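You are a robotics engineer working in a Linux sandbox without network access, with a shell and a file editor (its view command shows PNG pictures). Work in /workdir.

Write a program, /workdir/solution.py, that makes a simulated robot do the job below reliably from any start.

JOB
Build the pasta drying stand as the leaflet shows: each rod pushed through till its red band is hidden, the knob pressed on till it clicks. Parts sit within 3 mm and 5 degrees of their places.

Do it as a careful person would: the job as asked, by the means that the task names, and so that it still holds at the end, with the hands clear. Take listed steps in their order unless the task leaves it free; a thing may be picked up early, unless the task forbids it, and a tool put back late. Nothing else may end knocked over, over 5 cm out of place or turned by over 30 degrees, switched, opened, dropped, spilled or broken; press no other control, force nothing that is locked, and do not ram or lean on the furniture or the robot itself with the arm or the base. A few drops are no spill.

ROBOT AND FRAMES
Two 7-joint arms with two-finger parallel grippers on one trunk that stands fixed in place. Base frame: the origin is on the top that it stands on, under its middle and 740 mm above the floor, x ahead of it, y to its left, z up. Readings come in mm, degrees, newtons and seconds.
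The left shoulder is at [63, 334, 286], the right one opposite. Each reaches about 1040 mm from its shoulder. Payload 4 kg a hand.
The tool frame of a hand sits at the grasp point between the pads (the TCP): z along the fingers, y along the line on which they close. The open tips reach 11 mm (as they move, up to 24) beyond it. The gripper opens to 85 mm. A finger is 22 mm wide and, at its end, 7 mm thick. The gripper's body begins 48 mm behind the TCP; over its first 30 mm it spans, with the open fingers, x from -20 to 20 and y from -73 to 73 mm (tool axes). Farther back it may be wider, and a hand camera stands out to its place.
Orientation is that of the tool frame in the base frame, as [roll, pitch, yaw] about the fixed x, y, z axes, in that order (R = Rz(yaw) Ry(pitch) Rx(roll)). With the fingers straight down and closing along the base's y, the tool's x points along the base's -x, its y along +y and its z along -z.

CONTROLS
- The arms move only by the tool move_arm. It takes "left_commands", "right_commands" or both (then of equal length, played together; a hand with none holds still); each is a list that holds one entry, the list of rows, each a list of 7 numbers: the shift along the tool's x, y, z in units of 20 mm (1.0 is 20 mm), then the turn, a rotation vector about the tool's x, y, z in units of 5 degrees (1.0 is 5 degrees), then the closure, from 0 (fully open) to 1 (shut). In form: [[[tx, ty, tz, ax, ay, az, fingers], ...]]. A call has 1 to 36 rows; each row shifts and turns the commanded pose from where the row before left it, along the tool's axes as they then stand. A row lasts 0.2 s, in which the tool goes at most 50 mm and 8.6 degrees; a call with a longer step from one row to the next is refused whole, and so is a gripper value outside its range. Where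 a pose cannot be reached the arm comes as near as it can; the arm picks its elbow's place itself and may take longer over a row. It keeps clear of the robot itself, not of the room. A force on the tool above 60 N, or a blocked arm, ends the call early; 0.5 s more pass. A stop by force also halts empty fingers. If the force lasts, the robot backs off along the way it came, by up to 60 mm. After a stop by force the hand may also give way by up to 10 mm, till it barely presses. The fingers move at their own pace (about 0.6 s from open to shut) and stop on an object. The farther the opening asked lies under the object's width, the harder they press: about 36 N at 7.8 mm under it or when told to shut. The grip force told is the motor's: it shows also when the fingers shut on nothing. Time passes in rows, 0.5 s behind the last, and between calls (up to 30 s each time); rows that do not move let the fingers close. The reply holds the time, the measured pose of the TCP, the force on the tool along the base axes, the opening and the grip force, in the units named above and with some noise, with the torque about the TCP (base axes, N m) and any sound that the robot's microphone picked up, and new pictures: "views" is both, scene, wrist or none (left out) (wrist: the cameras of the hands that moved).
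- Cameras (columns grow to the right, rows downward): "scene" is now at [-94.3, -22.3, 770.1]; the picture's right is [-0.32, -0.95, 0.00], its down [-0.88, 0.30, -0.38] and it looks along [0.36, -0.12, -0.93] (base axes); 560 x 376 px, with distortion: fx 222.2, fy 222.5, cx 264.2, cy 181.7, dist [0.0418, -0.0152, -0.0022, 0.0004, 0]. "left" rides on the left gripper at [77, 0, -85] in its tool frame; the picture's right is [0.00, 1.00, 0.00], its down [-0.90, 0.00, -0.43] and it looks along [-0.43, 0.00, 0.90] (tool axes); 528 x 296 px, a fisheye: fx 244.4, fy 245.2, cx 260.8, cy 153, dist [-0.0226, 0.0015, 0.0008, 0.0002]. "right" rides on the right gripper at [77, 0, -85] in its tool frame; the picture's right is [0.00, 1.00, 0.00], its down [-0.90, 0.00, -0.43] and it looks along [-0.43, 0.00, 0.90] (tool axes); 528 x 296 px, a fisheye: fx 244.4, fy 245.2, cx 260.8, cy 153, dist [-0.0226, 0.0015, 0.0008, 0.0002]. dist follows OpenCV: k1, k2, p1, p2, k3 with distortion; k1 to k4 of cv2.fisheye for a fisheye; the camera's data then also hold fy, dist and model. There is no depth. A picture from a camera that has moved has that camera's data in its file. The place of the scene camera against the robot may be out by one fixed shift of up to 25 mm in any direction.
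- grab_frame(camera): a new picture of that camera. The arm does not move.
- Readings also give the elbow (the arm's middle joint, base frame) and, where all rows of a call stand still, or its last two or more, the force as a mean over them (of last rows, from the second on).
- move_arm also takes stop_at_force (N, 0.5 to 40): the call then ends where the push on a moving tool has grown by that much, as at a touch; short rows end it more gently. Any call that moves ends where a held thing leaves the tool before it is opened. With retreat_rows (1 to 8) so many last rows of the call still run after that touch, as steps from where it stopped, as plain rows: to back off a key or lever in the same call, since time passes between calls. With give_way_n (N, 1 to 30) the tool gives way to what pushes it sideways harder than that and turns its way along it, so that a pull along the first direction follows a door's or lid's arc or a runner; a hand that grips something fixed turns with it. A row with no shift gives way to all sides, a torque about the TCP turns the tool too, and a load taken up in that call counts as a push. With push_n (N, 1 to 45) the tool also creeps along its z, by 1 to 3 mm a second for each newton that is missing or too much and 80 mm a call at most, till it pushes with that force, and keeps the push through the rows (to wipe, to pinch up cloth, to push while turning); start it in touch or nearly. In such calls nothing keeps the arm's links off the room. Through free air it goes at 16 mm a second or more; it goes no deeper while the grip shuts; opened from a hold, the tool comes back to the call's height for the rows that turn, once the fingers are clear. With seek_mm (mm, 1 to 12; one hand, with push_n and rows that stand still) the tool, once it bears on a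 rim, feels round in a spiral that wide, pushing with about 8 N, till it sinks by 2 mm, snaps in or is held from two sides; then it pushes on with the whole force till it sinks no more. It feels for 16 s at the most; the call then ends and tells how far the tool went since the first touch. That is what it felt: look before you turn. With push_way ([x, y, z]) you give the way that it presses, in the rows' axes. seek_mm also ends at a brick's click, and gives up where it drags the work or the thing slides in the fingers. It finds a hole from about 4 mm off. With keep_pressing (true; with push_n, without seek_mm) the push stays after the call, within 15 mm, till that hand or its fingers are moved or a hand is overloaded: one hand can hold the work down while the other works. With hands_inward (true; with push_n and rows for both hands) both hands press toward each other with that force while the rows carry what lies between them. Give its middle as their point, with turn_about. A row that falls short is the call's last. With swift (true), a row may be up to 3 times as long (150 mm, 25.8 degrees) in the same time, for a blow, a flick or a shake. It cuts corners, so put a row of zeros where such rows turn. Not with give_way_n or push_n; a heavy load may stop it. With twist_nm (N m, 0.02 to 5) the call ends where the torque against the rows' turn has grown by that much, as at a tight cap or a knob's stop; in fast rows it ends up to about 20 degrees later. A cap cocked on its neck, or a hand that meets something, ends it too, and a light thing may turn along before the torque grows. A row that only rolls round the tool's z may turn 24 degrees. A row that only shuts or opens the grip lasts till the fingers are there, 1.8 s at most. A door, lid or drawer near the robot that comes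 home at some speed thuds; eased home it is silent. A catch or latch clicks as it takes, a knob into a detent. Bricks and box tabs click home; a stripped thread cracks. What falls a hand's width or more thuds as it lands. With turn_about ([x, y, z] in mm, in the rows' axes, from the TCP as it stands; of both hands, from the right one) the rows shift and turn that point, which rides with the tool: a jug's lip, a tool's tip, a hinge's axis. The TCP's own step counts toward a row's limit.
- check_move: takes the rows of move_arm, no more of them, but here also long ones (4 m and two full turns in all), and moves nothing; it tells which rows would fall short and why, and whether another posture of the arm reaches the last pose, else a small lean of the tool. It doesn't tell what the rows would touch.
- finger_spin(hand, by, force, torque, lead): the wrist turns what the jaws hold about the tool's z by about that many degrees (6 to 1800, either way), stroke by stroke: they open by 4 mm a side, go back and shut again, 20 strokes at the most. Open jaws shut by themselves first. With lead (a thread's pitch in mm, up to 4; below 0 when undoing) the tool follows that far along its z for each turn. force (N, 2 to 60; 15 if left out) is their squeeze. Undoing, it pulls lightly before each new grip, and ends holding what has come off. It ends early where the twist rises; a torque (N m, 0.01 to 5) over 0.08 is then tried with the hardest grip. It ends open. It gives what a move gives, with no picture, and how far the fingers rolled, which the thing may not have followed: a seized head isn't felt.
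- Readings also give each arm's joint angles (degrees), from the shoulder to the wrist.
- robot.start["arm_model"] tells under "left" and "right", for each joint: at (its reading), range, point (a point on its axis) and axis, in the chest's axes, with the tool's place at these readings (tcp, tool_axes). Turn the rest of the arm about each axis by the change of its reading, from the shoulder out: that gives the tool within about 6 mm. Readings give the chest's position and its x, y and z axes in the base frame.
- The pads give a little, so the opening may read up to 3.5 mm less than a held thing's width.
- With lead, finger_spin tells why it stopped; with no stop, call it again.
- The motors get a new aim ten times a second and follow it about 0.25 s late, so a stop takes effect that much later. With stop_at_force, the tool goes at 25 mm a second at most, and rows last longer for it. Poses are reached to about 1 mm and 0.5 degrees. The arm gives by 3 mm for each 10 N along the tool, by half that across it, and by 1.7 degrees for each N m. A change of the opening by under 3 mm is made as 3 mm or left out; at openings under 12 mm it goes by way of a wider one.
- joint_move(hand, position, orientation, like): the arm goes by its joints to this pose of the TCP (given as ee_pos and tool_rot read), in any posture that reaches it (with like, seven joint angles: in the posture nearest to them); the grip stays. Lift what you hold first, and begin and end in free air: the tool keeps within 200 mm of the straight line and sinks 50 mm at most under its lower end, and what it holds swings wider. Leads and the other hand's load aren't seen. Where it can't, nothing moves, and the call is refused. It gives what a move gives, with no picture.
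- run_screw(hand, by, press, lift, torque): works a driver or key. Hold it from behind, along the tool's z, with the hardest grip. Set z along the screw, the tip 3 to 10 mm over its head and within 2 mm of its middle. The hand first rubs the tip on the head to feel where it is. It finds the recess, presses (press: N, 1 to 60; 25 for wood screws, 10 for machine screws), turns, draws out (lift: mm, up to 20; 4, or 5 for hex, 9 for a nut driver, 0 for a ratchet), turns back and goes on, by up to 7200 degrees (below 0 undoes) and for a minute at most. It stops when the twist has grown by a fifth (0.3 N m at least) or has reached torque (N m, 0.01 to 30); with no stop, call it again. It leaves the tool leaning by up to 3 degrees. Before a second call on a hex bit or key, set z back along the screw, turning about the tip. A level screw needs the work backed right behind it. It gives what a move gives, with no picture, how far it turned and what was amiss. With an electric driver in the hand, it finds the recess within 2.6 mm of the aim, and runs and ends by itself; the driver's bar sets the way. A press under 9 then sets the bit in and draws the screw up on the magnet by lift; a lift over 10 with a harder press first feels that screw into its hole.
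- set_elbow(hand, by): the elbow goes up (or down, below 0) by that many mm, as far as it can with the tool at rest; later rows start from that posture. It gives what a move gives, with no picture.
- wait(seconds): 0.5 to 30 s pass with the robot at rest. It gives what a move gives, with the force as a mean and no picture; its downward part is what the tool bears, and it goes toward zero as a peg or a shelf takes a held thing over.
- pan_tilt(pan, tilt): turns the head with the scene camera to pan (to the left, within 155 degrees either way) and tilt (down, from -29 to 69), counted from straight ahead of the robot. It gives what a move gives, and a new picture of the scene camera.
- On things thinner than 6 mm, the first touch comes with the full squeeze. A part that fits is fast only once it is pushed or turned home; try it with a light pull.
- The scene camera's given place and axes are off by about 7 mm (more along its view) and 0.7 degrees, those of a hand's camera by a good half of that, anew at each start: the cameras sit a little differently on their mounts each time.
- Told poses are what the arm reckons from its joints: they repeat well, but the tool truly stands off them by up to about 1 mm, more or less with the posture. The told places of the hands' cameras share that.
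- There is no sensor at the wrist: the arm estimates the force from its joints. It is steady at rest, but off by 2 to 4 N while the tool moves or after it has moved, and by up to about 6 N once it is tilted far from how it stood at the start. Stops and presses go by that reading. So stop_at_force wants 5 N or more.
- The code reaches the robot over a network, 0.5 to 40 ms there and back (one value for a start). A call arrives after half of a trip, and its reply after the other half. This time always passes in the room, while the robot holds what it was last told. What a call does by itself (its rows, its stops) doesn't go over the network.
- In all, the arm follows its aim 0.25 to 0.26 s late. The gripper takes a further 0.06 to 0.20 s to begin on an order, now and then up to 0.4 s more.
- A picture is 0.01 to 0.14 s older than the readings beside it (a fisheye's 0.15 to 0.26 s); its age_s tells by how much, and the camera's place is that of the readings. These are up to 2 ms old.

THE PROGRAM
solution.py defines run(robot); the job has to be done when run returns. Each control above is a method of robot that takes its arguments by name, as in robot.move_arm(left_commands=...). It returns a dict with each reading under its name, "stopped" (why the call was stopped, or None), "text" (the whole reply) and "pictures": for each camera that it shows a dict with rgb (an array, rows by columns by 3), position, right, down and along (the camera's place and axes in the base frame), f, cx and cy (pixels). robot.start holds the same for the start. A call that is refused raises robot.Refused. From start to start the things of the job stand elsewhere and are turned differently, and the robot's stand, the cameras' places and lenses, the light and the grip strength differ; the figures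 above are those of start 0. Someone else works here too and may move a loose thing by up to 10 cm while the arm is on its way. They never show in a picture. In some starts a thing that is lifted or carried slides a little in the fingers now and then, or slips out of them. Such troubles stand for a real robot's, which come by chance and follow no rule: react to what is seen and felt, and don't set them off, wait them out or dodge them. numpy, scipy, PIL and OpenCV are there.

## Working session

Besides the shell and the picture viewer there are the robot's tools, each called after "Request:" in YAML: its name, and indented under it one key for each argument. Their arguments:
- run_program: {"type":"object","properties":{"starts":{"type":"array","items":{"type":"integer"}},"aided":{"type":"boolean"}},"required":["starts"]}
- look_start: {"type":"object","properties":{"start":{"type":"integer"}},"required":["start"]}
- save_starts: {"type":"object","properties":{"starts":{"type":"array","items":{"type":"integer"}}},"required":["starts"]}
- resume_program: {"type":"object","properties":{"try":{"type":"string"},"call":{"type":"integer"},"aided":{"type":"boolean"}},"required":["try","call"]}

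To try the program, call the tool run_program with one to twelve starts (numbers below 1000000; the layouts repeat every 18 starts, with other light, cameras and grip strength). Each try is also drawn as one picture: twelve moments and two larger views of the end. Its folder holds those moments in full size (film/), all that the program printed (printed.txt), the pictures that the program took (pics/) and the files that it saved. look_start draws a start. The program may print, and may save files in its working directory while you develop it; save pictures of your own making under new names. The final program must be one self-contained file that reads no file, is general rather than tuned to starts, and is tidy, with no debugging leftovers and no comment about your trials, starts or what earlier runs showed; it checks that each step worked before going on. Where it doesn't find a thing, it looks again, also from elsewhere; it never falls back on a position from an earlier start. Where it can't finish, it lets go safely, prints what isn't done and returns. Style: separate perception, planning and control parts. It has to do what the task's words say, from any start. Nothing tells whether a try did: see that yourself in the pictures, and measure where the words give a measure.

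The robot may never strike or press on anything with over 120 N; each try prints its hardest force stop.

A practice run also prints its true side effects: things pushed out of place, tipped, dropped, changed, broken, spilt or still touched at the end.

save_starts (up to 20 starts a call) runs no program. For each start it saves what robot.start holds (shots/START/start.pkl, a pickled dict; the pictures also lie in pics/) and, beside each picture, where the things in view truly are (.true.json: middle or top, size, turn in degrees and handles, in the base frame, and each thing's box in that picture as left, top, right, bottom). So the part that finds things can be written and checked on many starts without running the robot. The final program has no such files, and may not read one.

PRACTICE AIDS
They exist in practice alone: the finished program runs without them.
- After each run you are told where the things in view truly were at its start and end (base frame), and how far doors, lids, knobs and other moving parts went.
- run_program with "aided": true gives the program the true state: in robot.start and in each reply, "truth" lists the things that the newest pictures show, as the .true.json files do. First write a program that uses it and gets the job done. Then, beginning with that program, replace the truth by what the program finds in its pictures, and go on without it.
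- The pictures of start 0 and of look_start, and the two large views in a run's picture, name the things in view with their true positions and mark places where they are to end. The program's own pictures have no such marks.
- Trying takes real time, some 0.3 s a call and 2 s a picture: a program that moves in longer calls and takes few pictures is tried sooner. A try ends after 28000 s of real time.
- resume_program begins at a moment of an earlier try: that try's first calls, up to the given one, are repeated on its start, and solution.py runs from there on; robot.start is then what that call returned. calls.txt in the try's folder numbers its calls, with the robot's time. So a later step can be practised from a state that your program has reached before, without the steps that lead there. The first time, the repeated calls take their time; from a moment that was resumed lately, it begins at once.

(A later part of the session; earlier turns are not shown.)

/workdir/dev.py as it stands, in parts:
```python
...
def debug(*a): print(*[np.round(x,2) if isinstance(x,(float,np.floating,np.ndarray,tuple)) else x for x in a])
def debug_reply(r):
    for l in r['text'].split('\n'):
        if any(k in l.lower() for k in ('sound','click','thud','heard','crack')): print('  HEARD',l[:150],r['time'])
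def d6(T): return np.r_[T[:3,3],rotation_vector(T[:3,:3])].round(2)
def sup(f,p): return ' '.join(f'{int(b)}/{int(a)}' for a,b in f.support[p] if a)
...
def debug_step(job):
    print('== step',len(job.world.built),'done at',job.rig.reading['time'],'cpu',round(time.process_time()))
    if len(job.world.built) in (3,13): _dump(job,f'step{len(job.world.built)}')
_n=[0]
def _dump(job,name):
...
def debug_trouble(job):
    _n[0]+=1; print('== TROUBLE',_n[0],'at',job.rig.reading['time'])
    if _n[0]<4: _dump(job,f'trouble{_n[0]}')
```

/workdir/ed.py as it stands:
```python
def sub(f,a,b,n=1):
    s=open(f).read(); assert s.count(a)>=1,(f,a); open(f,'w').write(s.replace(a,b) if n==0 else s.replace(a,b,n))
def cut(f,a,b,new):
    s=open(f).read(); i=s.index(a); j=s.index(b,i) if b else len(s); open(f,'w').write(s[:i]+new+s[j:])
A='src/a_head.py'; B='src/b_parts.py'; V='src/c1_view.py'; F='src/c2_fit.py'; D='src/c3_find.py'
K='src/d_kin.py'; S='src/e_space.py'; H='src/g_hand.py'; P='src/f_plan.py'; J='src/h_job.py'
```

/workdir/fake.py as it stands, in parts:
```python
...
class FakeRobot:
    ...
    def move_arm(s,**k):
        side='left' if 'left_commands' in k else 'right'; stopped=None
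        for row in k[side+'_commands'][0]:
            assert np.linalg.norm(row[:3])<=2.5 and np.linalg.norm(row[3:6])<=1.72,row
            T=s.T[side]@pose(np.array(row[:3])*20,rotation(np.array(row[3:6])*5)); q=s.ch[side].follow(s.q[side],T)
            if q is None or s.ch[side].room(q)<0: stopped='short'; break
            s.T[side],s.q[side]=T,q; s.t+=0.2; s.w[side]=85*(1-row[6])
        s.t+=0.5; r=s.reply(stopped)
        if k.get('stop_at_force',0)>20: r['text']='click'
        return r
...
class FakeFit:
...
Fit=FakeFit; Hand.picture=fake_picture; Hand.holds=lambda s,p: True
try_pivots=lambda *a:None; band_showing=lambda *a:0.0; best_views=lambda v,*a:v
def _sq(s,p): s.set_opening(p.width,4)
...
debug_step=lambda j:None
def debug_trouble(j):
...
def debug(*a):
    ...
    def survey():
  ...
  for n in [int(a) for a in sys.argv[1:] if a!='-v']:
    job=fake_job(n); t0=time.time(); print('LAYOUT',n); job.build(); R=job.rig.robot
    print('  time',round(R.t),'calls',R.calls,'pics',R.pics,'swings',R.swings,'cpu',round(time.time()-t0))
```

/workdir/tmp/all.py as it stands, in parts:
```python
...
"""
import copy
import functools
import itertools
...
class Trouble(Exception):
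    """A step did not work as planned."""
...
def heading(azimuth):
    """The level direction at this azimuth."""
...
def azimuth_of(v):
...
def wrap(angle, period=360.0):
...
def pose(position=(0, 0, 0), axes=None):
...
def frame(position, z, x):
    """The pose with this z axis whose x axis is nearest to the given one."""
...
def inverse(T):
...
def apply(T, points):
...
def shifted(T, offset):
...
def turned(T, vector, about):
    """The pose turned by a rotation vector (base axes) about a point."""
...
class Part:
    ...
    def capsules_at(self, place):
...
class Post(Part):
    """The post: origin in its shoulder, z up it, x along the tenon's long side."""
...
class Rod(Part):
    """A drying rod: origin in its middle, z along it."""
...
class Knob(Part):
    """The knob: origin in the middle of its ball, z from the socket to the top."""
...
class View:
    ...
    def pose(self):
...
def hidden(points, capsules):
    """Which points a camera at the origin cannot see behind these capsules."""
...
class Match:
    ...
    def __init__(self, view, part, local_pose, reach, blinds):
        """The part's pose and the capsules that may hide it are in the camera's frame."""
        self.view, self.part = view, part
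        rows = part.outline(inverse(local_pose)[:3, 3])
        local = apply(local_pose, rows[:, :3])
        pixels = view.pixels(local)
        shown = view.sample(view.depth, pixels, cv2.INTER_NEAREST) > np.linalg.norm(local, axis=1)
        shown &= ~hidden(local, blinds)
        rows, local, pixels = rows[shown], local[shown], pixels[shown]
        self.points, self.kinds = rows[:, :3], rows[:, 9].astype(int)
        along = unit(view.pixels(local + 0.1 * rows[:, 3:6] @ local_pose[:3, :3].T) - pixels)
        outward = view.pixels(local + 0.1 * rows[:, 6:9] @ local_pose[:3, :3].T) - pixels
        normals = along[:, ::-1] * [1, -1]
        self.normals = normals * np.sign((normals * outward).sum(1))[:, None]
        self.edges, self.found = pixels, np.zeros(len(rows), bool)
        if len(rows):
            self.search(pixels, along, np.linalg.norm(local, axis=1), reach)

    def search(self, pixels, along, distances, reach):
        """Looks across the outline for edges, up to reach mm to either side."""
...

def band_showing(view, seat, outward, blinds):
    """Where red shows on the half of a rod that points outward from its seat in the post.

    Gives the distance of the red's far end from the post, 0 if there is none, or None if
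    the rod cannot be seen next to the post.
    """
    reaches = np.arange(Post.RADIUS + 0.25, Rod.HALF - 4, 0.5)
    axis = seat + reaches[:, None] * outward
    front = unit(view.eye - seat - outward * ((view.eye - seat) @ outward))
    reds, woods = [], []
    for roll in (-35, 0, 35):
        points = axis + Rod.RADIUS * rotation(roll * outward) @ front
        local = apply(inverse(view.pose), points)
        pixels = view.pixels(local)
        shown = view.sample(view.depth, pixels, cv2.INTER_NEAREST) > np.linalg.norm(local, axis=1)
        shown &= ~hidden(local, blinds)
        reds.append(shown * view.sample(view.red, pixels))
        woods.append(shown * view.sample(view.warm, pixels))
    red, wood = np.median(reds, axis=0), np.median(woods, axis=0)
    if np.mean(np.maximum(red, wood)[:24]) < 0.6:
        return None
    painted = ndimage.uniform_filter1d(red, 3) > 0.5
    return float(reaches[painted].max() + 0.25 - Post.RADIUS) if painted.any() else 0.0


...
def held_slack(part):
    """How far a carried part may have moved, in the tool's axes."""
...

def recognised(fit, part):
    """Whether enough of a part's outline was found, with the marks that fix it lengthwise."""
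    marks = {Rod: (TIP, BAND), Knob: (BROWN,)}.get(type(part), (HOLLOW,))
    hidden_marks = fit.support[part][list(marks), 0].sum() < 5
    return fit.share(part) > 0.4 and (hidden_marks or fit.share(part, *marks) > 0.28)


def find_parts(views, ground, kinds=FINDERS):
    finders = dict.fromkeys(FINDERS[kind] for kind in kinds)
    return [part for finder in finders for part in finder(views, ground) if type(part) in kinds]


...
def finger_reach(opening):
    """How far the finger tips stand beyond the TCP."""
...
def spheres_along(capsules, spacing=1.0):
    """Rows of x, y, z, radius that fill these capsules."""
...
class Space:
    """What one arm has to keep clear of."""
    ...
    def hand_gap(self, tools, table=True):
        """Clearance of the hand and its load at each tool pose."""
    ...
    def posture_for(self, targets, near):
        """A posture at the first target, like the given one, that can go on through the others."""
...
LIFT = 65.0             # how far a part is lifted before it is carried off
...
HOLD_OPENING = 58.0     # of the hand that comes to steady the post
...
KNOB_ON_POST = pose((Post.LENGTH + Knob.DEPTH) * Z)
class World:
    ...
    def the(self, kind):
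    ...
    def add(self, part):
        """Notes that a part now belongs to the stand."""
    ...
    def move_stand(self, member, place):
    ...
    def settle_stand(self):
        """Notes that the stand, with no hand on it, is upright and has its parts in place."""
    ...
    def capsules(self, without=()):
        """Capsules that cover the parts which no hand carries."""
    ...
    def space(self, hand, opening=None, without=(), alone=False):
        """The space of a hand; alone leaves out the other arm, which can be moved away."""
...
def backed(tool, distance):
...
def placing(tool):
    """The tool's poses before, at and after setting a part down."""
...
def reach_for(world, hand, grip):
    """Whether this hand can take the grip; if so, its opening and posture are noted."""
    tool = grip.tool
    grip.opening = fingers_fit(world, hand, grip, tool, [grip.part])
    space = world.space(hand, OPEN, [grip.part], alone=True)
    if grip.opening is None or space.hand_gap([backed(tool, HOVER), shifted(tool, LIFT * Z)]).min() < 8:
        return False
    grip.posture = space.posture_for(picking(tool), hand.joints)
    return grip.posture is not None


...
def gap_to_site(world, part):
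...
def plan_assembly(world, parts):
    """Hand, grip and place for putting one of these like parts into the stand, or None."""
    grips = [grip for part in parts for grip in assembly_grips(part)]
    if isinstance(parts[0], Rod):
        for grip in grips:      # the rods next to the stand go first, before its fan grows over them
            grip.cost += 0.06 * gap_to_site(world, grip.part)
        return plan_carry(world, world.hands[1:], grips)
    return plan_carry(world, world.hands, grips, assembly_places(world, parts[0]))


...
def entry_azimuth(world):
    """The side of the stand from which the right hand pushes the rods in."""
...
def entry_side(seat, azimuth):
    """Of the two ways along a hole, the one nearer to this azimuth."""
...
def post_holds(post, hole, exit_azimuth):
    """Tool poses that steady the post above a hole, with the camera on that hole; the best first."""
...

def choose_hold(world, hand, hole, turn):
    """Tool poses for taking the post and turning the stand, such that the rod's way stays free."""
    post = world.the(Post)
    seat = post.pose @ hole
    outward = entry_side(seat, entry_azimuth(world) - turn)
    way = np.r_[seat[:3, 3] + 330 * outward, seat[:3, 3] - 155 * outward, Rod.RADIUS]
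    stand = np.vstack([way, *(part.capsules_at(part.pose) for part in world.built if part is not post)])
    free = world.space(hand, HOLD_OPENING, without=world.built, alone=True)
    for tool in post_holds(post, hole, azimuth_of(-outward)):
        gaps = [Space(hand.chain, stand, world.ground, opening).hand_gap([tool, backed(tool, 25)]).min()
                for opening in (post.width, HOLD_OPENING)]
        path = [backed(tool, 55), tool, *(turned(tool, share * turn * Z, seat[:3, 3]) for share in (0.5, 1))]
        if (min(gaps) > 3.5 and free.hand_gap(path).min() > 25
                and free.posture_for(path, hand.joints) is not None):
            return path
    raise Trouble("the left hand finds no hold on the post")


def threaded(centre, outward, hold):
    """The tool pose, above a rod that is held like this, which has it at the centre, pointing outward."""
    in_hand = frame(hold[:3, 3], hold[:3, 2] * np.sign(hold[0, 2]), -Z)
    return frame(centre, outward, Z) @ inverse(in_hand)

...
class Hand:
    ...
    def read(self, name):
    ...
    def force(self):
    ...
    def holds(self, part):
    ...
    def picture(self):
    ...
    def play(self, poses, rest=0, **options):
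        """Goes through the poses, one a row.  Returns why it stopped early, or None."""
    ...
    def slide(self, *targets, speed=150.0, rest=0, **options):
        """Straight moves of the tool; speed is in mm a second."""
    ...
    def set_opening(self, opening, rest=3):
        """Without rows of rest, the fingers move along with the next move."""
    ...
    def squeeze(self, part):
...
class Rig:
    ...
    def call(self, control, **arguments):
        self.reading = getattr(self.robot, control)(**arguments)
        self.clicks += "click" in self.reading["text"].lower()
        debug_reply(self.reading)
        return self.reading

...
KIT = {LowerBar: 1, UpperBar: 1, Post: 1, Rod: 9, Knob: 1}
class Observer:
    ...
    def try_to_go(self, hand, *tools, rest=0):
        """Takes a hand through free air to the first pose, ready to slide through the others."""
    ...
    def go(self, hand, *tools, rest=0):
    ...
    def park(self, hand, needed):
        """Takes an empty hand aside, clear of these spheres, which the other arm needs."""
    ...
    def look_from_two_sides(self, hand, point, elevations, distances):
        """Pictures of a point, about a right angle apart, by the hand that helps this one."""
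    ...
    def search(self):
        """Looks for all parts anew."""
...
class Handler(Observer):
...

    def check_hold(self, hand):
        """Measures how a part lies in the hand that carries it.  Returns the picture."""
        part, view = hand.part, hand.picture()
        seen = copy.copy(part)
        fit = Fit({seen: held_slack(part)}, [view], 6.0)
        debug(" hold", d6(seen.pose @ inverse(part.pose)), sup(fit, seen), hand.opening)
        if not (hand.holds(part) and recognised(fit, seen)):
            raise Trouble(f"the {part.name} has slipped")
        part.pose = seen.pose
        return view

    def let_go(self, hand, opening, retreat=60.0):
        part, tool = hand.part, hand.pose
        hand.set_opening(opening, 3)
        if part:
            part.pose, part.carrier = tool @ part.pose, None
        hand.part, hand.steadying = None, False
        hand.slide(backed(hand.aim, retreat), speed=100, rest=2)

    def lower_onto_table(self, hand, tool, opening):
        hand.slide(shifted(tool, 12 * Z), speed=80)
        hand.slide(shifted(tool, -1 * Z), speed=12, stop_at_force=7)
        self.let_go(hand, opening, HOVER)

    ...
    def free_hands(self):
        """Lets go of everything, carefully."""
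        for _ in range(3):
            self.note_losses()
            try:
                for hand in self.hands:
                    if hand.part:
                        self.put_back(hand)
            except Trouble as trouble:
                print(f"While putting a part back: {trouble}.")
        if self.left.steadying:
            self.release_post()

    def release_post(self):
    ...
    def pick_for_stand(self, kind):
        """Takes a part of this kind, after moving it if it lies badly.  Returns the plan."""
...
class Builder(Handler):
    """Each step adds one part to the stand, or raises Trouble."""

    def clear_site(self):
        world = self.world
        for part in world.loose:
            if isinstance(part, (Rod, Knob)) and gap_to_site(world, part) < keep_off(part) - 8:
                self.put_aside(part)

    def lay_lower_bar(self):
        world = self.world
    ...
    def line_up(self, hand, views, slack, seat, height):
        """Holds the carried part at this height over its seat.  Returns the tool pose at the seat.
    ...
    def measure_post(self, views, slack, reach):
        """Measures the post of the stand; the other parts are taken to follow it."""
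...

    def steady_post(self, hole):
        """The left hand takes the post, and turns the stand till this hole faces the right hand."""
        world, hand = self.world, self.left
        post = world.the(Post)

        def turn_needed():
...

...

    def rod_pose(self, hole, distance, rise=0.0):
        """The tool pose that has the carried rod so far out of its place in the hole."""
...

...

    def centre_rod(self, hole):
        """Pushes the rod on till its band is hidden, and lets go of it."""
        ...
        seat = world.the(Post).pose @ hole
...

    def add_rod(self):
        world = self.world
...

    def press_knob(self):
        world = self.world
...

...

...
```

View /workdir/tmp/m.png

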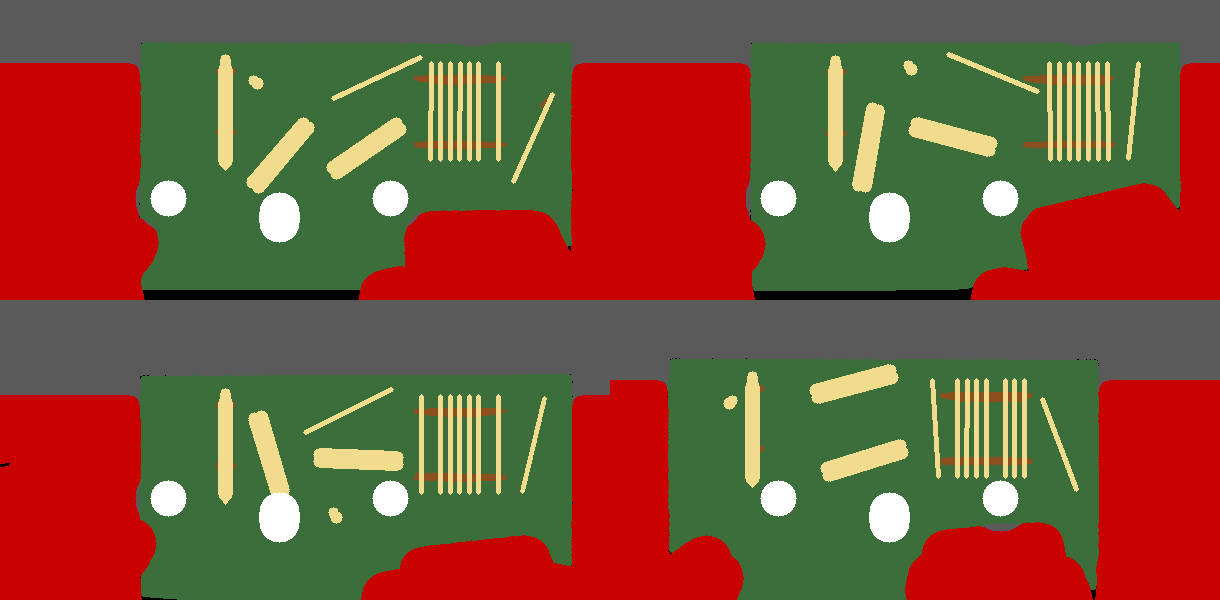

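```bash
cd /workdir && python3 - <<'E'
exec(open('ed.py').read())
# ---- hold for turning
cut(P,"def choose_hold(","def threaded(",'''def turn_needed(world, hole):
    """By how much the stand has to be turned for this hole to face the right hand."""
    return wrap(entry_azimuth(world) - azimuth_of((world.the(Post).pose @ hole)[:3, 2]), 180)


def choose_hold(world, hand, hole, turn):
    """Tool poses for taking the post and turning the stand, such that the rod's way stays free."""
    post = world.the(Post)
    seat, outward = apply(post.pose, hole[:3, 3]), heading(entry_azimuth(world) - turn)
    way = np.r_[seat + 330 * outward, seat - 160 * outward, Rod.RADIUS]
    stand = np.vstack([way, *(part.capsules_at(part.pose) for part in world.built if part is not post)])
    free = world.space(hand, HOLD_OPENING, without=world.built, alone=True)
    for tool in post_holds(post, hole, azimuth_of(-outward)):
        gaps = [Space(hand.chain, stand, world.ground, opening).hand_gap([tool, backed(tool, 25)]).min()
                for opening in (post.width, HOLD_OPENING)]
        path = [backed(tool, 55), tool, *(turned(tool, share * turn * Z, seat) for share in (0.5, 1))]
        if (min(gaps) > 3.5 and free.hand_gap(path).min() > 25
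                and free.posture_for(path, hand.joints) is not None):
            return path
    raise Trouble("the left hand finds no hold on the post")


''')
sub(P,"            grip.cost += 0.06 * gap_to_site(world, grip.part)","            grip.cost += 0.06 * min(gap_to_site(world, grip.part), 600)")
sub(P,"shifted(tool, LIFT * Z)]).min() < 8:","shifted(tool, LIFT * Z)]).min() < 12:")
cut(J,"    def steady_post(","    def rod_pose(",'''    def turn_stand(self, hole, turn):
        """The left hand takes the post above a hole, turns the stand and keeps hold of it."""
        world, hand = self.world, self.left
        post = world.the(Post)
        path = choose_hold(world, hand, hole, turn)
        debug("steady", turn, path[1][:3, 3], azimuth_of(-path[3][:3, 2]), path[3][2, 2])
        hand.set_opening(HOLD_OPENING, 0)
        self.go(hand, *path, rest=2)
        hold = inverse(path[1]) @ post.pose
        self.measure_post([hand.picture()], [4, 4, 0.5, 0.2, 0.2, 5], 7.0)
        tool = post.pose @ inverse(hold)
        hand.slide(backed(tool, 25), speed=80)
        if hand.slide(tool, speed=25, stop_at_force=6):
            hand.slide(backed(tool, 55))
            raise Trouble("the fingers met something at the post")
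        hand.squeeze(post)
        hand.steadying = True
        if not hand.holds(post):
            raise Trouble("the fingers missed the post")
        hold, turn = inverse(hand.pose) @ post.pose, np.clip(turn_needed(world, hole), turn - 6, turn + 6)
        drift = np.clip((world.site - post.centre) * [0.5, 0.5, 0], -1, 1)
        stopped = hand.play([shifted(turned(tool, share * turn * Z, post.centre), share * drift)
                             for share in np.linspace(0, 1, 2 + int(abs(turn) / 2.5))[1:]], rest=2)
        world.move_stand(post, hand.pose @ hold)
        if stopped:
            raise Trouble("the stand does not turn")
        self.measure_post([hand.picture()], [2, 2, 1, 0.5, 0.5, 4], 4.0)

    def steady_post(self, hole):
        """Turns the stand, in stages, till this hole faces the right hand, and holds it there."""
        for _ in range(5):
            self.turn_stand(hole, np.clip(turn_needed(self.world, hole), -32, 32))
            if abs(turn_needed(self.world, hole)) < 7:
                return
            self.release_post()
        raise Trouble("the stand does not turn")

''')
cut(J,"    def centre_rod(","    def add_rod(",'''    def hide_band(self, seat, outward, home):
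        """Pushes the rod till its band peeps out of the far side, and draws it back by as much.

        home is the tool pose that is thought to centre the rod; returns the true one.
        """
        hand = self.right
        for overshoot in (7, 13, 19):
            hand.slide(shifted(home, -overshoot * outward), speed=25, stop_at_force=14, rest=2)
            beyond = band_showing(self.left.picture(), seat, -outward)
            debug(" peep", beyond, (hand.pose[:3, 3] - home[:3, 3]) @ outward, hand.force)
            if beyond:
                offset = (hand.pose[:3, 3] - home[:3, 3]) @ outward + beyond + Post.RADIUS - Rod.BAND
                home = shifted(home, offset * outward)
            if beyond != 0:
                break
        aim = home
        for _ in range(4):
            hand.slide(aim, speed=25, rest=2)
            error = (hand.pose[:3, 3] - home[:3, 3]) @ outward
            debug("  home", error)
            if abs(error) < 0.6:
                break
            aim = shifted(aim, -0.8 * np.clip(error, -2, 2) * outward)
        return home

    def centre_rod(self, hole):
        """Pushes the rod on till its band is hidden, and lets go of it."""
        world, hand, rod = self.world, self.right, self.right.part
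        seat = world.the(Post).pose @ hole
        outward, home = entry_side(seat, entry_azimuth(world)), self.rod_pose(hole, 0)
        world.add(rod)
        for attempt in range(3):
            if attempt:
                hand.slide(backed(home, 25), speed=80)
                hand.slide(home, speed=25, stop_at_force=6)
                hand.squeeze(rod)
            home = self.hide_band(seat[:3, 3], outward, home)
            self.let_go(hand, 30, 80)
            self.views = [hand.picture(), self.left.picture()]
            showing = [band_showing(view, seat[:3, 3], way * outward) or 0.0
                       for view, way in zip(self.views, (1, -1))]
            debug(" band", showing)
            if max(showing) < 1.3:
                return
        self.faults.append(f"the band of rod {len(world.built) - 3} still shows")

''')
sub(F,"def band_showing(view, seat, outward, blinds):","def band_showing(view, seat, outward):"); sub(F,"        shown &= ~hidden(local, blinds)\n        reds","        reds")
cut(J,"    def press_knob(",None,'''    def press(self, hand, tool):
        """Presses down from this tool pose, a little more each time.  Returns whether it clicked."""
        clicks, idle = self.rig.clicks, hand.force[2]
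        for depth in range(2, 26, 2):
            stopped = hand.slide(shifted(tool, -depth * Z), speed=8, stop_at_force=30, rest=2)
            debug("  press", depth, hand.force[2] - idle, hand.pose[2, 3] - tool[2, 3])
            if self.rig.clicks > clicks or stopped or hand.force[2] - idle > 38:
                break
            if tool[2, 3] - hand.pose[2, 3] > 9:
                break
        hand.slide(shifted(hand.aim, (hand.pose[2, 3] - hand.aim[2, 3]) * Z), speed=25, rest=1)
        return self.rig.clicks > clicks

    def fit_knob(self):
        world = self.world
        post, knob = world.the(Post), world.the(Knob)
        hand, _, place = self.pick_for_stand(Knob)

        def seat():
            return frame(apply(post.pose, KNOB_ON_POST[:3, 3]), Z, (hand.pose @ knob.pose)[:3, 0])

        self.go(hand, *placing(place @ inverse(knob.pose)), rest=2)
        for _ in range(3):
            hand.slide(shifted(seat() @ inverse(knob.pose), 34 * Z), speed=40, rest=2)
            views = [self.check_hold(hand),
                     *self.look_from_two_sides(hand, place[:3, 3] - 5 * Z, (15, 28), (170, 200))]
            tool = self.line_up(hand, views, {post: [3, 3, 1, 0.2, 0.2, 0.5]}, seat, Post.PIN + 5)
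            hand.slide(shifted(tool, 6 * Z), speed=8, stop_at_force=8, rest=2)
            debug(" on pin", hand.pose[2, 3] - tool[2, 3], hand.force)
            if hand.pose[2, 3] - tool[2, 3] < 9.5:
                self.clicked = self.press(hand, hand.aim)
                self.let_go(hand, 60, 70)
                world.add(knob)
                world.settle_stand()
                return
        hand.slide(shifted(hand.aim, 40 * Z), speed=40)
        raise Trouble("the knob does not go onto its pin")

    def click_knob(self):
        """Presses on the knob's top with shut fingers; in a grip it may slide before it clicks."""
        top = self.world.the(Knob).centre + (Knob.RADIUS + finger_reach(0)) * Z
        for hand, turn in itertools.product(self.hands, (0, 90, -90, 180)):
            tool = frame(top, -Z, heading(azimuth_of(top - hand.chain.shoulder) + turn))
            if self.try_to_go(hand, shifted(tool, 45 * Z), tool):
                hand.set_opening(0, 4)
                hand.slide(shifted(tool, 12 * Z), speed=60)
                hand.slide(shifted(tool, -2 * Z), speed=8, stop_at_force=6)
                self.clicked = self.press(hand, hand.aim)
                hand.slide(shifted(tool, 45 * Z), speed=60)
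                break
        if not self.clicked:
            raise Trouble("the knob does not click")

    def build(self):
        """Does the steps in their order.  After a trouble it lets go, looks again and goes on."""
        world = self.world
        steps = [self.lay_lower_bar, self.lay_upper_bar, self.raise_post, *[self.add_rod] * len(Post.holes),
                 self.fit_knob, self.click_knob]
        attempts, informed = collections.Counter(), False
        while not self.clicked and attempts[len(world.built)] < 8:
            attempts[len(world.built)] += 1
            try:
                if not informed:
                    self.survey() if world.site is None else self.search()
                    informed = True
                count = len(world.built)
                steps[count]()
                debug_step(self)
                world.tried = world.tried if len(world.built) == count else []
            except Trouble as trouble:
                print(f"At step {len(world.built) + 1}: {trouble}.")
                debug_trouble(self)
                informed = False
                self.free_hands()

    def finish(self):
        """Takes the hands away and tells what isn't done."""
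        world = self.world
        self.free_hands()
        for hand in self.hands:
            with contextlib.suppress(Trouble):
                self.park(hand, spheres_along(world.capsules()))
        for kind, count in KIT.items():
            lacking = count - sum(type(part) is kind for part in world.built)
            if lacking:
                self.faults.append(f"{kind.name}: {lacking} of {count} not fitted")
        if not self.clicked:
            self.faults.append("the knob has not clicked")
        print("Not done: " + "; ".join(self.faults) + "." if self.faults else "The stand is built.")


def run(robot):
    builder = Builder(robot)
    try:
        builder.build()
    except robot.Refused as refusal:
        print(f"The robot refused a move: {refusal}")
    builder.finish()
''')
sub(J,'''    """Each step adds one part to the stand, or raises Trouble."""
''','''    """Each step takes the stand further, or raises Trouble."""

    def __init__(self, robot):
        super().__init__(robot)
        self.clicked = False    # whether the knob has clicked home
        self.faults = []        # what is left undone
''')
sub(A,"import copy\n","import collections\nimport contextlib\nimport copy\n")
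sub(H,'''        self.clicks += "click" in self.reading["text"].lower()
''','''        self.clicks += any(line.startswith("heard") and ("snap" in line or "click" in line)
                           for line in self.reading["text"].splitlines())
''')
cut(J,"    def check_hold(","    def let_go(",'''    def check_hold(self, hand):
        """Measures how a part lies in the hand that carries it.  Returns the picture."""
        part, view = hand.part, hand.picture()
        if not hand.holds(part):
            raise Trouble(f"the {part.name} has slipped out of the fingers")
        rated = []
        for reach in (6.0, 14.0):
            seen = copy.copy(part)
            fit = Fit({seen: np.multiply(held_slack(part), reach / 6)}, [view], reach)
            debug(" hold", d6(seen.pose @ inverse(part.pose)), sup(fit, seen), hand.opening)
            self.views = [view]
            rated.append((fit.share(seen) + fit.share(seen, *marks_of(seen)) - 0.02 * reach, seen))
            if rated[-1][0] > 0.8:
                break
        rating, seen = max(rated, key=lambda item: item[0])
        if rating < 0.25:
            raise Trouble(f"the {part.name} has slipped in the fingers")
        part.pose = seen.pose
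        return view

''')
cut(D,"def recognised(","def find_parts",'''def marks_of(part):
    """The kinds of edge that fix a part lengthwise."""
    return {Rod: [TIP, BAND], Knob: [BROWN]}.get(type(part), [HOLLOW])


def recognised(fit, part):
    """Whether enough of a part's outline was found, with its marks if they are in view."""
    hidden_marks = fit.support[part][marks_of(part), 0].sum() < 5
    return fit.share(part) > 0.4 and (hidden_marks or fit.share(part, *marks_of(part)) > 0.28)


''')
sub(J,'''        hand.slide(shifted(tool, 12 * Z), speed=80)
        hand.slide(shifted(tool, -1 * Z), speed=12, stop_at_force=7)
''','''        if not hand.slide(shifted(tool, 12 * Z), speed=25, stop_at_force=8):
            hand.slide(shifted(tool, -1 * Z), speed=12, stop_at_force=7)
        if hand.pose[2, 3] - tool[2, 3] > 7:
            hand.slide(shifted(tool, LIFT * Z), speed=80)
            raise Trouble(f"something lies where the {hand.part.name} is to go")
''')
sub(J,'''        for _ in range(3):
            hand.slide(self.rod_pose(hole, 215, 42), speed=100, rest=2)
''','''        for attempt in range(3):
            if attempt:
                hand.slide(self.rod_pose(hole, 215, 42), speed=100, rest=2)
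''')
sub('fake.py',"r['text']='click'","r['text']='heard: snap'")
sub('fake.py',"band_showing=lambda *a:0.0","band_showing=lambda *a:None")
sub('fake.py',"job.build();","job.build(); job.finish();"); sub('t9.py',"job.build();","job.build(); job.finish();")
sub('dev.py',"""def debug_reply(r):
""","""_log=[None]
def debug_reply(r):
    if 'runs' in __import__('os').getcwd():
        _log[0]=_log[0] or open('joints.txt','w')
        print(r['time'],r['left_ee_pos'],r['left_joint angles'],r['right_ee_pos'],r['right_joint angles'],r['left_gripper_width'],r['right_gripper_width'],(r['stopped'] or '')[:70],file=_log[0],flush=True)
""")
sub('dev.py',"if _n[0]<4:","if _n[0]<7:")
sub('dev.py',"    if len(job.world.built) in (3,13): _dump(job,f'step{len(job.world.built)}')","    if len(job.world.built) in (2,3,12,13): _dump(job,f'step{len(job.world.built)}')")
E
export OMP_NUM_THREADS=1 OPENBLAS_NUM_THREADS=1; rm -f tmp/nopath*; (timeout 500 python3 -u t9.py 0 1 2 3 4 5 6 7 8 > tmp/fakeA.txt 2>&1 & timeout 500 python3 -u t9.py 9 10 11 12 13 14 15 16 17 > tmp/fakeB.txt 2>&1; wait); cat tmp/fakeA.txt tmp/fakeB.txt | grep -v "HEARD\|is built\|NOPATH" | cut -c1-200 | head -70
```

```text
LAYOUT 0
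  time 647 calls 302 pics 152 swings 11 cpu 19
LAYOUT 1
  time 655 calls 318 pics 154 swings 19 cpu 24
LAYOUT 2
  time 626 calls 293 pics 150 swings 6 cpu 22
LAYOUT 3
  time 594 calls 287 pics 146 swings 10 cpu 19
LAYOUT 4
   slow 5 6
  time 645 calls 306 pics 150 swings 19 cpu 29
LAYOUT 5
  time 596 calls 282 pics 146 swings 6 cpu 18
LAYOUT 6
  time 641 calls 301 pics 150 swings 17 cpu 20
LAYOUT 7
  time 622 calls 293 pics 150 swings 3 cpu 21
LAYOUT 8
  time 621 calls 303 pics 152 swings 9 cpu 15
LAYOUT 9
Not done: rod: 1 of 9 not fitted; knob: 1 of 1 not fitted; the knob has not clicked.
  time 981 calls 443 pics 183 swings 18 cpu 36
LAYOUT 10
At step 12: the left arm has no free path to [ 239. -293.   90.].
  time 789 calls 367 pics 170 swings 18 cpu 39
LAYOUT 11
  time 601 calls 289 pics 146 swings 11 cpu 30
LAYOUT 12
  time 634 calls 297 pics 150 swings 5 cpu 19
LAYOUT 13
  time 585 calls 278 pics 146 swings 0 cpu 16
LAYOUT 14
At step 13: there is no way to move the knob.
At step 13: there is no way to move the knob.
At step 13: there is no way to move the knob.
At step 13: there is no way to move the knob.
At step 13: there is no way to move the knob.
At step 13: there is no way to move the knob.
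At step 13: there is no way to move the knob.
At step 13: there is no way to move the knob.
Not done: knob: 1 of 1 not fitted; the knob has not clicked.
  time 801 calls 341 pics 186 swings 31 cpu 56
LAYOUT 15
  time 628 calls 296 pics 150 swings 9 cpu 16
LAYOUT 16
  time 636 calls 301 pics 153 swings 2 cpu 19
LAYOUT 17
  time 674 calls 320 pics 154 swings 19 cpu 20
```

```bash
cd /workdir && ls && wc -l src/*.py && cat dev.py && cat src/a_head.py src/b_parts.py
```

```text
__pycache__
c1.py
data.py
dev.py
ed.py
fake.py
lib0.py
m1.py
m2.py
meas.py
mont.py
ov.py
pics
runs
shots
solution.py
src
src_v1
src_v2
start0
t1.py
t10.py
t11.py
t2.py
t3.py
t4.py
t5.py
t6.py
t7.py
t8.py
t9.py
tmp
v1.py
   117 src/a_head.py
   216 src/b_parts.py
   101 src/c1_view.py
   239 src/c2_fit.py
   306 src/c3_find.py
   101 src/d_kin.py
   197 src/e_space.py
   463 src/f_plan.py
   176 src/g_hand.py
   643 src/h_job.py
  2559 total
import glob
_src=''.join(open(f).read() for f in sorted(glob.glob('/workdir/src/*.py')))
exec(compile(_src,'/workdir/tmp/all.py','exec'))
open('/workdir/tmp/all.py','w').write(_src)
import pickle,time
def debug(*a): print(*[np.round(x,2) if isinstance(x,(float,np.floating,np.ndarray,tuple)) else x for x in a])
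_log=[None]
def debug_reply(r):
    if 'runs' in __import__('os').getcwd():
        _log[0]=_log[0] or open('joints.txt','w')
        print(r['time'],r['left_ee_pos'],r['left_joint angles'],r['right_ee_pos'],r['right_joint angles'],r['left_gripper_width'],r['right_gripper_width'],(r['stopped'] or '')[:70],file=_log[0],flush=True)
    for l in r['text'].split('\n'):
        if any(k in l.lower() for k in ('sound','click','thud','heard','crack')): print('  HEARD',l[:150],r['time'])
def d6(T): return np.r_[T[:3,3],rotation_vector(T[:3,:3])].round(2)
def sup(f,p): return ' '.join(f'{int(b)}/{int(a)}' for a,b in f.support[p] if a)
np.set_printoptions(precision=2,suppress=True,linewidth=170)
import sys,types,traceback
_m=types.ModuleType('sol'); _m.__dict__.update(globals()); sys.modules['sol']=_m
for _k,_v in list(globals().items()):
    if isinstance(_v,type) and _v.__module__ in (__name__,'builtins') and _v.__name__==_k and ('class '+_k) in _src: _v.__module__='sol'
def checkpoint(job,name):
    r=job.rig.robot; job.rig.robot=None; rd=job.rig.reading; job.rig.reading={k:v for k,v in rd.items() if k!='pictures'}
    pickle.dump(job,open(name+'.pkl','wb')); job.rig.robot=r
    print('== checkpoint',name,'time',rd['time'])
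def restore(robot,path):
    job=pickle.load(open(path,'rb')); job.rig.robot=robot; return job

def debug_step(job):
    print('== step',len(job.world.built),'done at',job.rig.reading['time'],'cpu',round(time.process_time()))
    if len(job.world.built) in (2,3,12,13): _dump(job,f'step{len(job.world.built)}')
_n=[0]
def _dump(job,name):
    r=job.rig.robot; job.rig.robot=None; rd=job.rig.reading; job.rig.reading={k:v for k,v in rd.items() if k!='pictures'}
    pickle.dump(job,open(name+'.pkl','wb')); job.rig.robot=r; job.rig.reading=rd
def debug_trouble(job):
    _n[0]+=1; print('== TROUBLE',_n[0],'at',job.rig.reading['time'])
    if _n[0]<7: _dump(job,f'trouble{_n[0]}')
"""Builds the pasta drying stand with two arms.

The order is the leaflet's: lower foot bar, upper foot bar, post, the nine rods
from the bottom up, knob.  Lengths are in mm and angles in degrees; a pose is a
4x4 matrix in the base frame.

Parts of this file:
  geometry    poses, and the shapes of the kit's parts
  perception  finding parts in pictures and fitting their outlines
  planning    kinematics, clearances, paths, grips and places
  control     moving the arms, and the steps of the job with their checks
"""
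import collections
import contextlib
import copy
import functools
import itertools

import cv2
import numpy as np
from scipy import linalg, ndimage
from scipy.spatial.transform import Rotation


class Trouble(Exception):
    """A step did not work as planned."""


# =============================================================================
# Geometry
# =============================================================================

X, Y, Z = np.eye(3)


def unit(v):
    v = np.asarray(v, float)
    return v / (np.linalg.norm(v, axis=-1, keepdims=True) + 1e-12)


def heading(azimuth):
    """The level direction at this azimuth."""
    return np.array([np.cos(np.radians(azimuth)), np.sin(np.radians(azimuth)), 0.0])


def azimuth_of(v):
    return float(np.degrees(np.arctan2(v[1], v[0])))


def wrap(angle, period=360.0):
    return (angle + period / 2) % period - period / 2


def rotation(vector):
    return Rotation.from_rotvec(np.radians(vector)).as_matrix()


def rotation_vector(matrix):
    return np.degrees(Rotation.from_matrix(matrix).as_rotvec())


def roll_pitch_yaw(matrix):
    roll = np.degrees(np.arctan2(matrix[2, 1], matrix[2, 2]))
    rest = matrix @ rotation(-roll * X)
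    return [float(roll), *np.degrees(np.arctan2([-rest[2, 0], -rest[0, 1]], [rest[2, 2], rest[1, 1]])).tolist()]


def pose(position=(0, 0, 0), axes=None):
    result = np.eye(4)
    result[:3, 3] = position
    if axes is not None:
        result[:3, :3] = axes
    return result


def frame(position, z, x):
    """The pose with this z axis whose x axis is nearest to the given one."""
    z = unit(z)
    x = unit(x - z * np.dot(x, z))
    return pose(position, np.column_stack([x, np.cross(z, x), z]))


def inverse(T):
    return pose(-T[:3, :3].T @ T[:3, 3], T[:3, :3].T)


def apply(T, points):
    return np.asarray(points, float) @ T[:3, :3].T + T[:3, 3]


def shifted(T, offset):
    return pose(offset) @ T


def turned(T, vector, about):
    """The pose turned by a rotation vector (base axes) about a point."""
    return pose(about, rotation(vector)) @ pose(-np.asarray(about, float)) @ T


def separation(A, B):
    """Distance and angle between two poses."""
    return (float(np.linalg.norm(A[:3, 3] - B[:3, 3])),
            float(np.linalg.norm(rotation_vector(A[:3, :3].T @ B[:3, :3]))))


def between(A, B, share):
    turn = rotation_vector(B[:3, :3] @ A[:3, :3].T)
    return pose(A[:3, 3] + share * (B[:3, 3] - A[:3, 3]), rotation(share * turn) @ A[:3, :3])


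def segment_distances(points, starts, ends):
    """Distance of each point (rows) from each segment (columns)."""
    run = ends - starts
    offset = points[..., None, :] - starts
    share = np.clip((offset * run).sum(-1) / ((run * run).sum(-1) + 1e-9), 0, 1)
    return np.linalg.norm(offset - share[..., None] * run, axis=-1)



# =============================================================================
# Geometry: the parts of the kit
# =============================================================================
# An outline is an array with a row for each sample of a visible edge: its place,
# the edge's direction, the way out of the part, and the kind of edge.

KINDS = RIM, TIP, HOLLOW, BAND, BROWN = range(5)


def edge_rows(points, tangents, outward, kind):
    points = np.reshape(points, (-1, 3))
    return np.column_stack([points, np.broadcast_to(tangents, points.shape),
                            np.broadcast_to(outward, points.shape), np.full(len(points), kind)])


def straight_edge(start, end, outward, kind=RIM, spacing=6.0):
    start, run = np.array(start, float), np.subtract(end, start)
    count = max(2, int(np.linalg.norm(run) / spacing))
    shares = (np.arange(count) + 0.7) / (count + 0.4)
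    return edge_rows(start + shares[:, None] * run, unit(run), outward, kind)


def ring(count, phase=0.0):
    """Unit vectors round the z axis."""
    angles = np.radians(phase + np.arange(count) * 360 / count)
    return np.column_stack([np.cos(angles), np.sin(angles), np.zeros(count)])


def prism_outline(profile, half_width, eye, kind=RIM, spacing=6.0):
    """Silhouette of a profile (x, z, counter-clockwise) that is drawn out along y."""
    corners = np.insert(np.array(profile, float), 1, 0, axis=1)
    ends = np.roll(corners, -1, axis=0)
    normals = unit(np.cross(Y, ends - corners))
    facing = ((eye - corners) * normals).sum(1) > 0
    edges = []
    for i, (start, end) in enumerate(zip(corners, ends)):
        for side in (-Y, Y):
            if (eye @ side > half_width) != facing[i]:
                edges.append(straight_edge(start + half_width * side, end + half_width * side,
                                           normals[i] + side, kind, spacing))
        if facing[i] != facing[i - 1] and np.cross(normals[i - 1], normals[i])[1] < 0:
            edges.append(straight_edge(start - half_width * Y, start + half_width * Y,
                                       normals[i] + normals[i - 1], kind, spacing / 1.5))
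    return edges


def cylinder_outline(radius, low, high, eye, kind=RIM, spacing=6.0):
    spread = np.degrees(np.arccos(radius / max(np.hypot(*eye[:2]), radius)))
    sides = [heading(azimuth_of(eye) + way * spread) for way in (-1, 1)]
    return [straight_edge(radius * side + low * Z, radius * side + high * Z, side, kind, spacing)
            for side in sides]


def face_outline(radius, height, way, eye, kind=RIM):
    """The silhouette's share of a cylinder's end face, which looks along way * z."""
    radial = np.array([heading(azimuth_of(eye) + turn) for turn in range(-55, 56, 11)])
    if way * (eye[2] - height) > 0:
        radial = -radial
    return edge_rows(radius * radial + height * Z, np.cross(Z, radial), radial + way * Z, kind)


def ball_outline(radius, centre, eye, count, kind=RIM):
    line = eye - centre
    share = min(radius / np.linalg.norm(line), 1.0)
    axes = frame(centre, line, Z + 0.01 * X)[:3, :3]
    radial = ring(count) @ axes.T
    points = centre + radius * (share * axes[:, 2] + np.sqrt(1 - share ** 2) * radial)
    return edge_rows(points, np.cross(axes[:, 2], radial), radial, kind)


class Part:
    """A part and its pose: in the base frame, or in the tool frame of the hand that holds it."""

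    name = "part"
    middle = np.zeros(3)
    width = 0.0                 # between the fingers
    capsules = ()               # rows of start, end and radius that cover it

    def __init__(self, place):
        self.pose = place
        self.carrier = None     # the side of that hand
        self.rating = 0.0       # how well its outline fitted when it was found

    @property
    def centre(self):
        return apply(self.pose, self.middle)

    @property
    def lifted(self):
        """Whether it is off the table, where it may be in shade and before any background."""
        return bool(self.carrier) or self.centre[2] > 60

    def capsules_at(self, place):
        own = np.array(self.capsules, float)
        return np.column_stack([apply(place, own[:, :3]), apply(place, own[:, 3:6]), own[:, 6]])


class Bar(Part):
    """A foot bar: origin under its middle, x along it."""

    LENGTH, WIDTH, HEIGHT = 260.0, 50.0, 30.0
    middle, width = 15.0 * Z, WIDTH
    capsules = [(-117, y, 15, 117, y, 15, 16) for y in (-10.5, 10.5)]

    def outline(self, eye):
        edges = prism_outline(self.profile, self.WIDTH / 2, eye)
        height, half = self.mortise
        if eye[2] > height:
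            for across, along in ((X, Y), (-X, Y), (Y, X), (-Y, X)):
                centre, run = half * across + height * Z, 0.8 * half * along
                edges.append(straight_edge(centre - run, centre + run, -across, HOLLOW, 2.0))
        return np.vstack(edges)


class LowerBar(Bar):
    name = "lower foot bar"
    profile = [(-130, 0), (130, 0), (130, 20.3), (109.5, 30), (26, 30), (26, 15), (-26, 15),
               (-26, 30), (-109.5, 30), (-130, 20.3)]
    mortise = 15.0, np.array([12.3, 7.3, 0])


class UpperBar(Bar):
    name = "upper foot bar"
    profile = [(-130, 0), (-26, 0), (-26, 15), (26, 15), (26, 0), (130, 0), (130, 20.3),
               (109.5, 30), (-109.5, 30), (-130, 20.3)]
    mortise = 30.0, np.array([7.3, 12.3, 0])


class Feet(LowerBar):
    """Both foot bars, crossed; the origin and axes are the lower one's."""

    def outline(self, eye):
        arms = []
        for axes in (np.eye(3), rotation(90 * Z)):
            rows = np.vstack(prism_outline(self.profile, self.WIDTH / 2, eye @ axes))
            rows = rows[np.abs(rows[:, 0]) > 50]
            arms.append(np.hstack([rows[:, i:i + 3] @ axes.T for i in (0, 3, 6)] + [rows[:, 9:]]))
        return np.vstack(arms)


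class Post(Part):
    """The post: origin in its shoulder, z up it, x along the tenon's long side."""

    name = "post"
    RADIUS, LENGTH, TENON, PIN, BORE = 19.0, 300.0, 28.0, 15.0, 6.25
    middle, width = 143.5 * Z, 2 * RADIUS
    capsules = [(0, 0, 12, 0, 0, 288, 20), (0, 0, -17, 0, 0, 0, 13), (0, 0, 300, 0, 0, 310, 6)]
    holes = [frame((121.3 + 20 * i) * Z, heading(20 * i), Z) for i in range(9)]
    filled = 0                  # so many holes, from the bottom, have a rod in them

    def outline(self, eye):
        top = self.LENGTH
        edges = cylinder_outline(self.RADIUS, 3, top - 5, eye, spacing=5.0)
        edges += [face_outline(self.RADIUS, 0, -1, eye)]
        edges += cylinder_outline(5.0, top + 2, top + 10, eye, spacing=2.0)
        tenon = [(-11.2, -self.TENON), (11.2, -self.TENON), (12, -20), (12, -2), (-12, -2), (-12, -20)]
        tenon = np.vstack(prism_outline(tenon, 7.0, eye, TIP, 3.0))
        tenon[:, 1] *= np.interp(tenon[:, 2], [-self.TENON, -20], [0.88, 1])
        edges.append(tenon[tenon[:, 2] < -3])
        around = ring(14)
        for hole, way in itertools.product(self.holes[self.filled:], (-1, 1)):
            axis, centre = way * hole[:3, 2], hole[:3, 3]
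            if unit(eye - centre - self.RADIUS * axis) @ axis > 0.5:
                side = np.cross(Z, axis)
                radial = around[:, :1] * side + around[:, 1:2] * Z
                along = around[:, :1] * Z - around[:, 1:2] * side
                depth = np.sqrt(self.RADIUS ** 2 - (self.BORE * around[:, :1]) ** 2)
                along = along + axis * self.BORE * around[:, :1] * around[:, 1:2] / depth
                edges.append(edge_rows(centre + self.BORE * radial + depth * axis, along,
                                       -radial, HOLLOW))
        return np.vstack(edges)


class Rod(Part):
    """A drying rod: origin in its middle, z along it."""

    name = "rod"
    RADIUS, HALF, BAND = 6.0, 150.0, 18.8
    width = 2 * RADIUS
    capsules = [(0, 0, -144, 0, 0, 144, 6)]

    def outline(self, eye):
        edges = []
        front = np.array([heading(azimuth_of(eye) + turn) for turn in range(-36, 37, 18)])
        for way in (-1, 1):
            edges += cylinder_outline(self.RADIUS, way * 22, way * 143, eye)
            edges.append(edge_rows(self.RADIUS * front + way * self.BAND * Z, np.cross(Z, front),
                                   -way * Z, BAND))
            end_on = abs(unit(eye - way * self.HALF * Z)[2]) > 0.82
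            radius, height = (self.RADIUS, self.HALF - 3.5) if end_on else (3.6, self.HALF)
            edges.append(face_outline(radius, way * height, way, eye, TIP)[2:-2])
        return np.vstack(edges)


class Knob(Part):
    """The knob: origin in the middle of its ball, z from the socket to the top."""

    name = "knob"
    RADIUS, NECK, DEPTH = 17.0, 12.5, 25.0
    width = 2 * RADIUS
    capsules = [(0, 0, 0, 0, 0, 0, 17), (0, 0, -15, 0, 0, -15, 14)]

    def outline(self, eye):
        ball = ball_outline(self.RADIUS, np.zeros(3), eye, 36, BROWN)
        neck = np.vstack([*cylinder_outline(self.NECK, -self.DEPTH, -12, eye, BROWN, 2.0),
                          face_outline(self.NECK, -self.DEPTH, -1, eye, BROWN)])
        stem = np.linspace(-self.DEPTH + 4, -10, 4)[:, None] * Z

        def sight_gaps(rows, centres):
            rays = unit(rows[:, None, :3] - eye)
            return np.linalg.norm(np.cross(centres - eye, rays), axis=-1).min(1)

        return np.vstack([ball[sight_gaps(ball, stem) > self.NECK + 1.5],
                          neck[sight_gaps(neck, np.zeros((1, 3))) > self.RADIUS + 0.7]])
```

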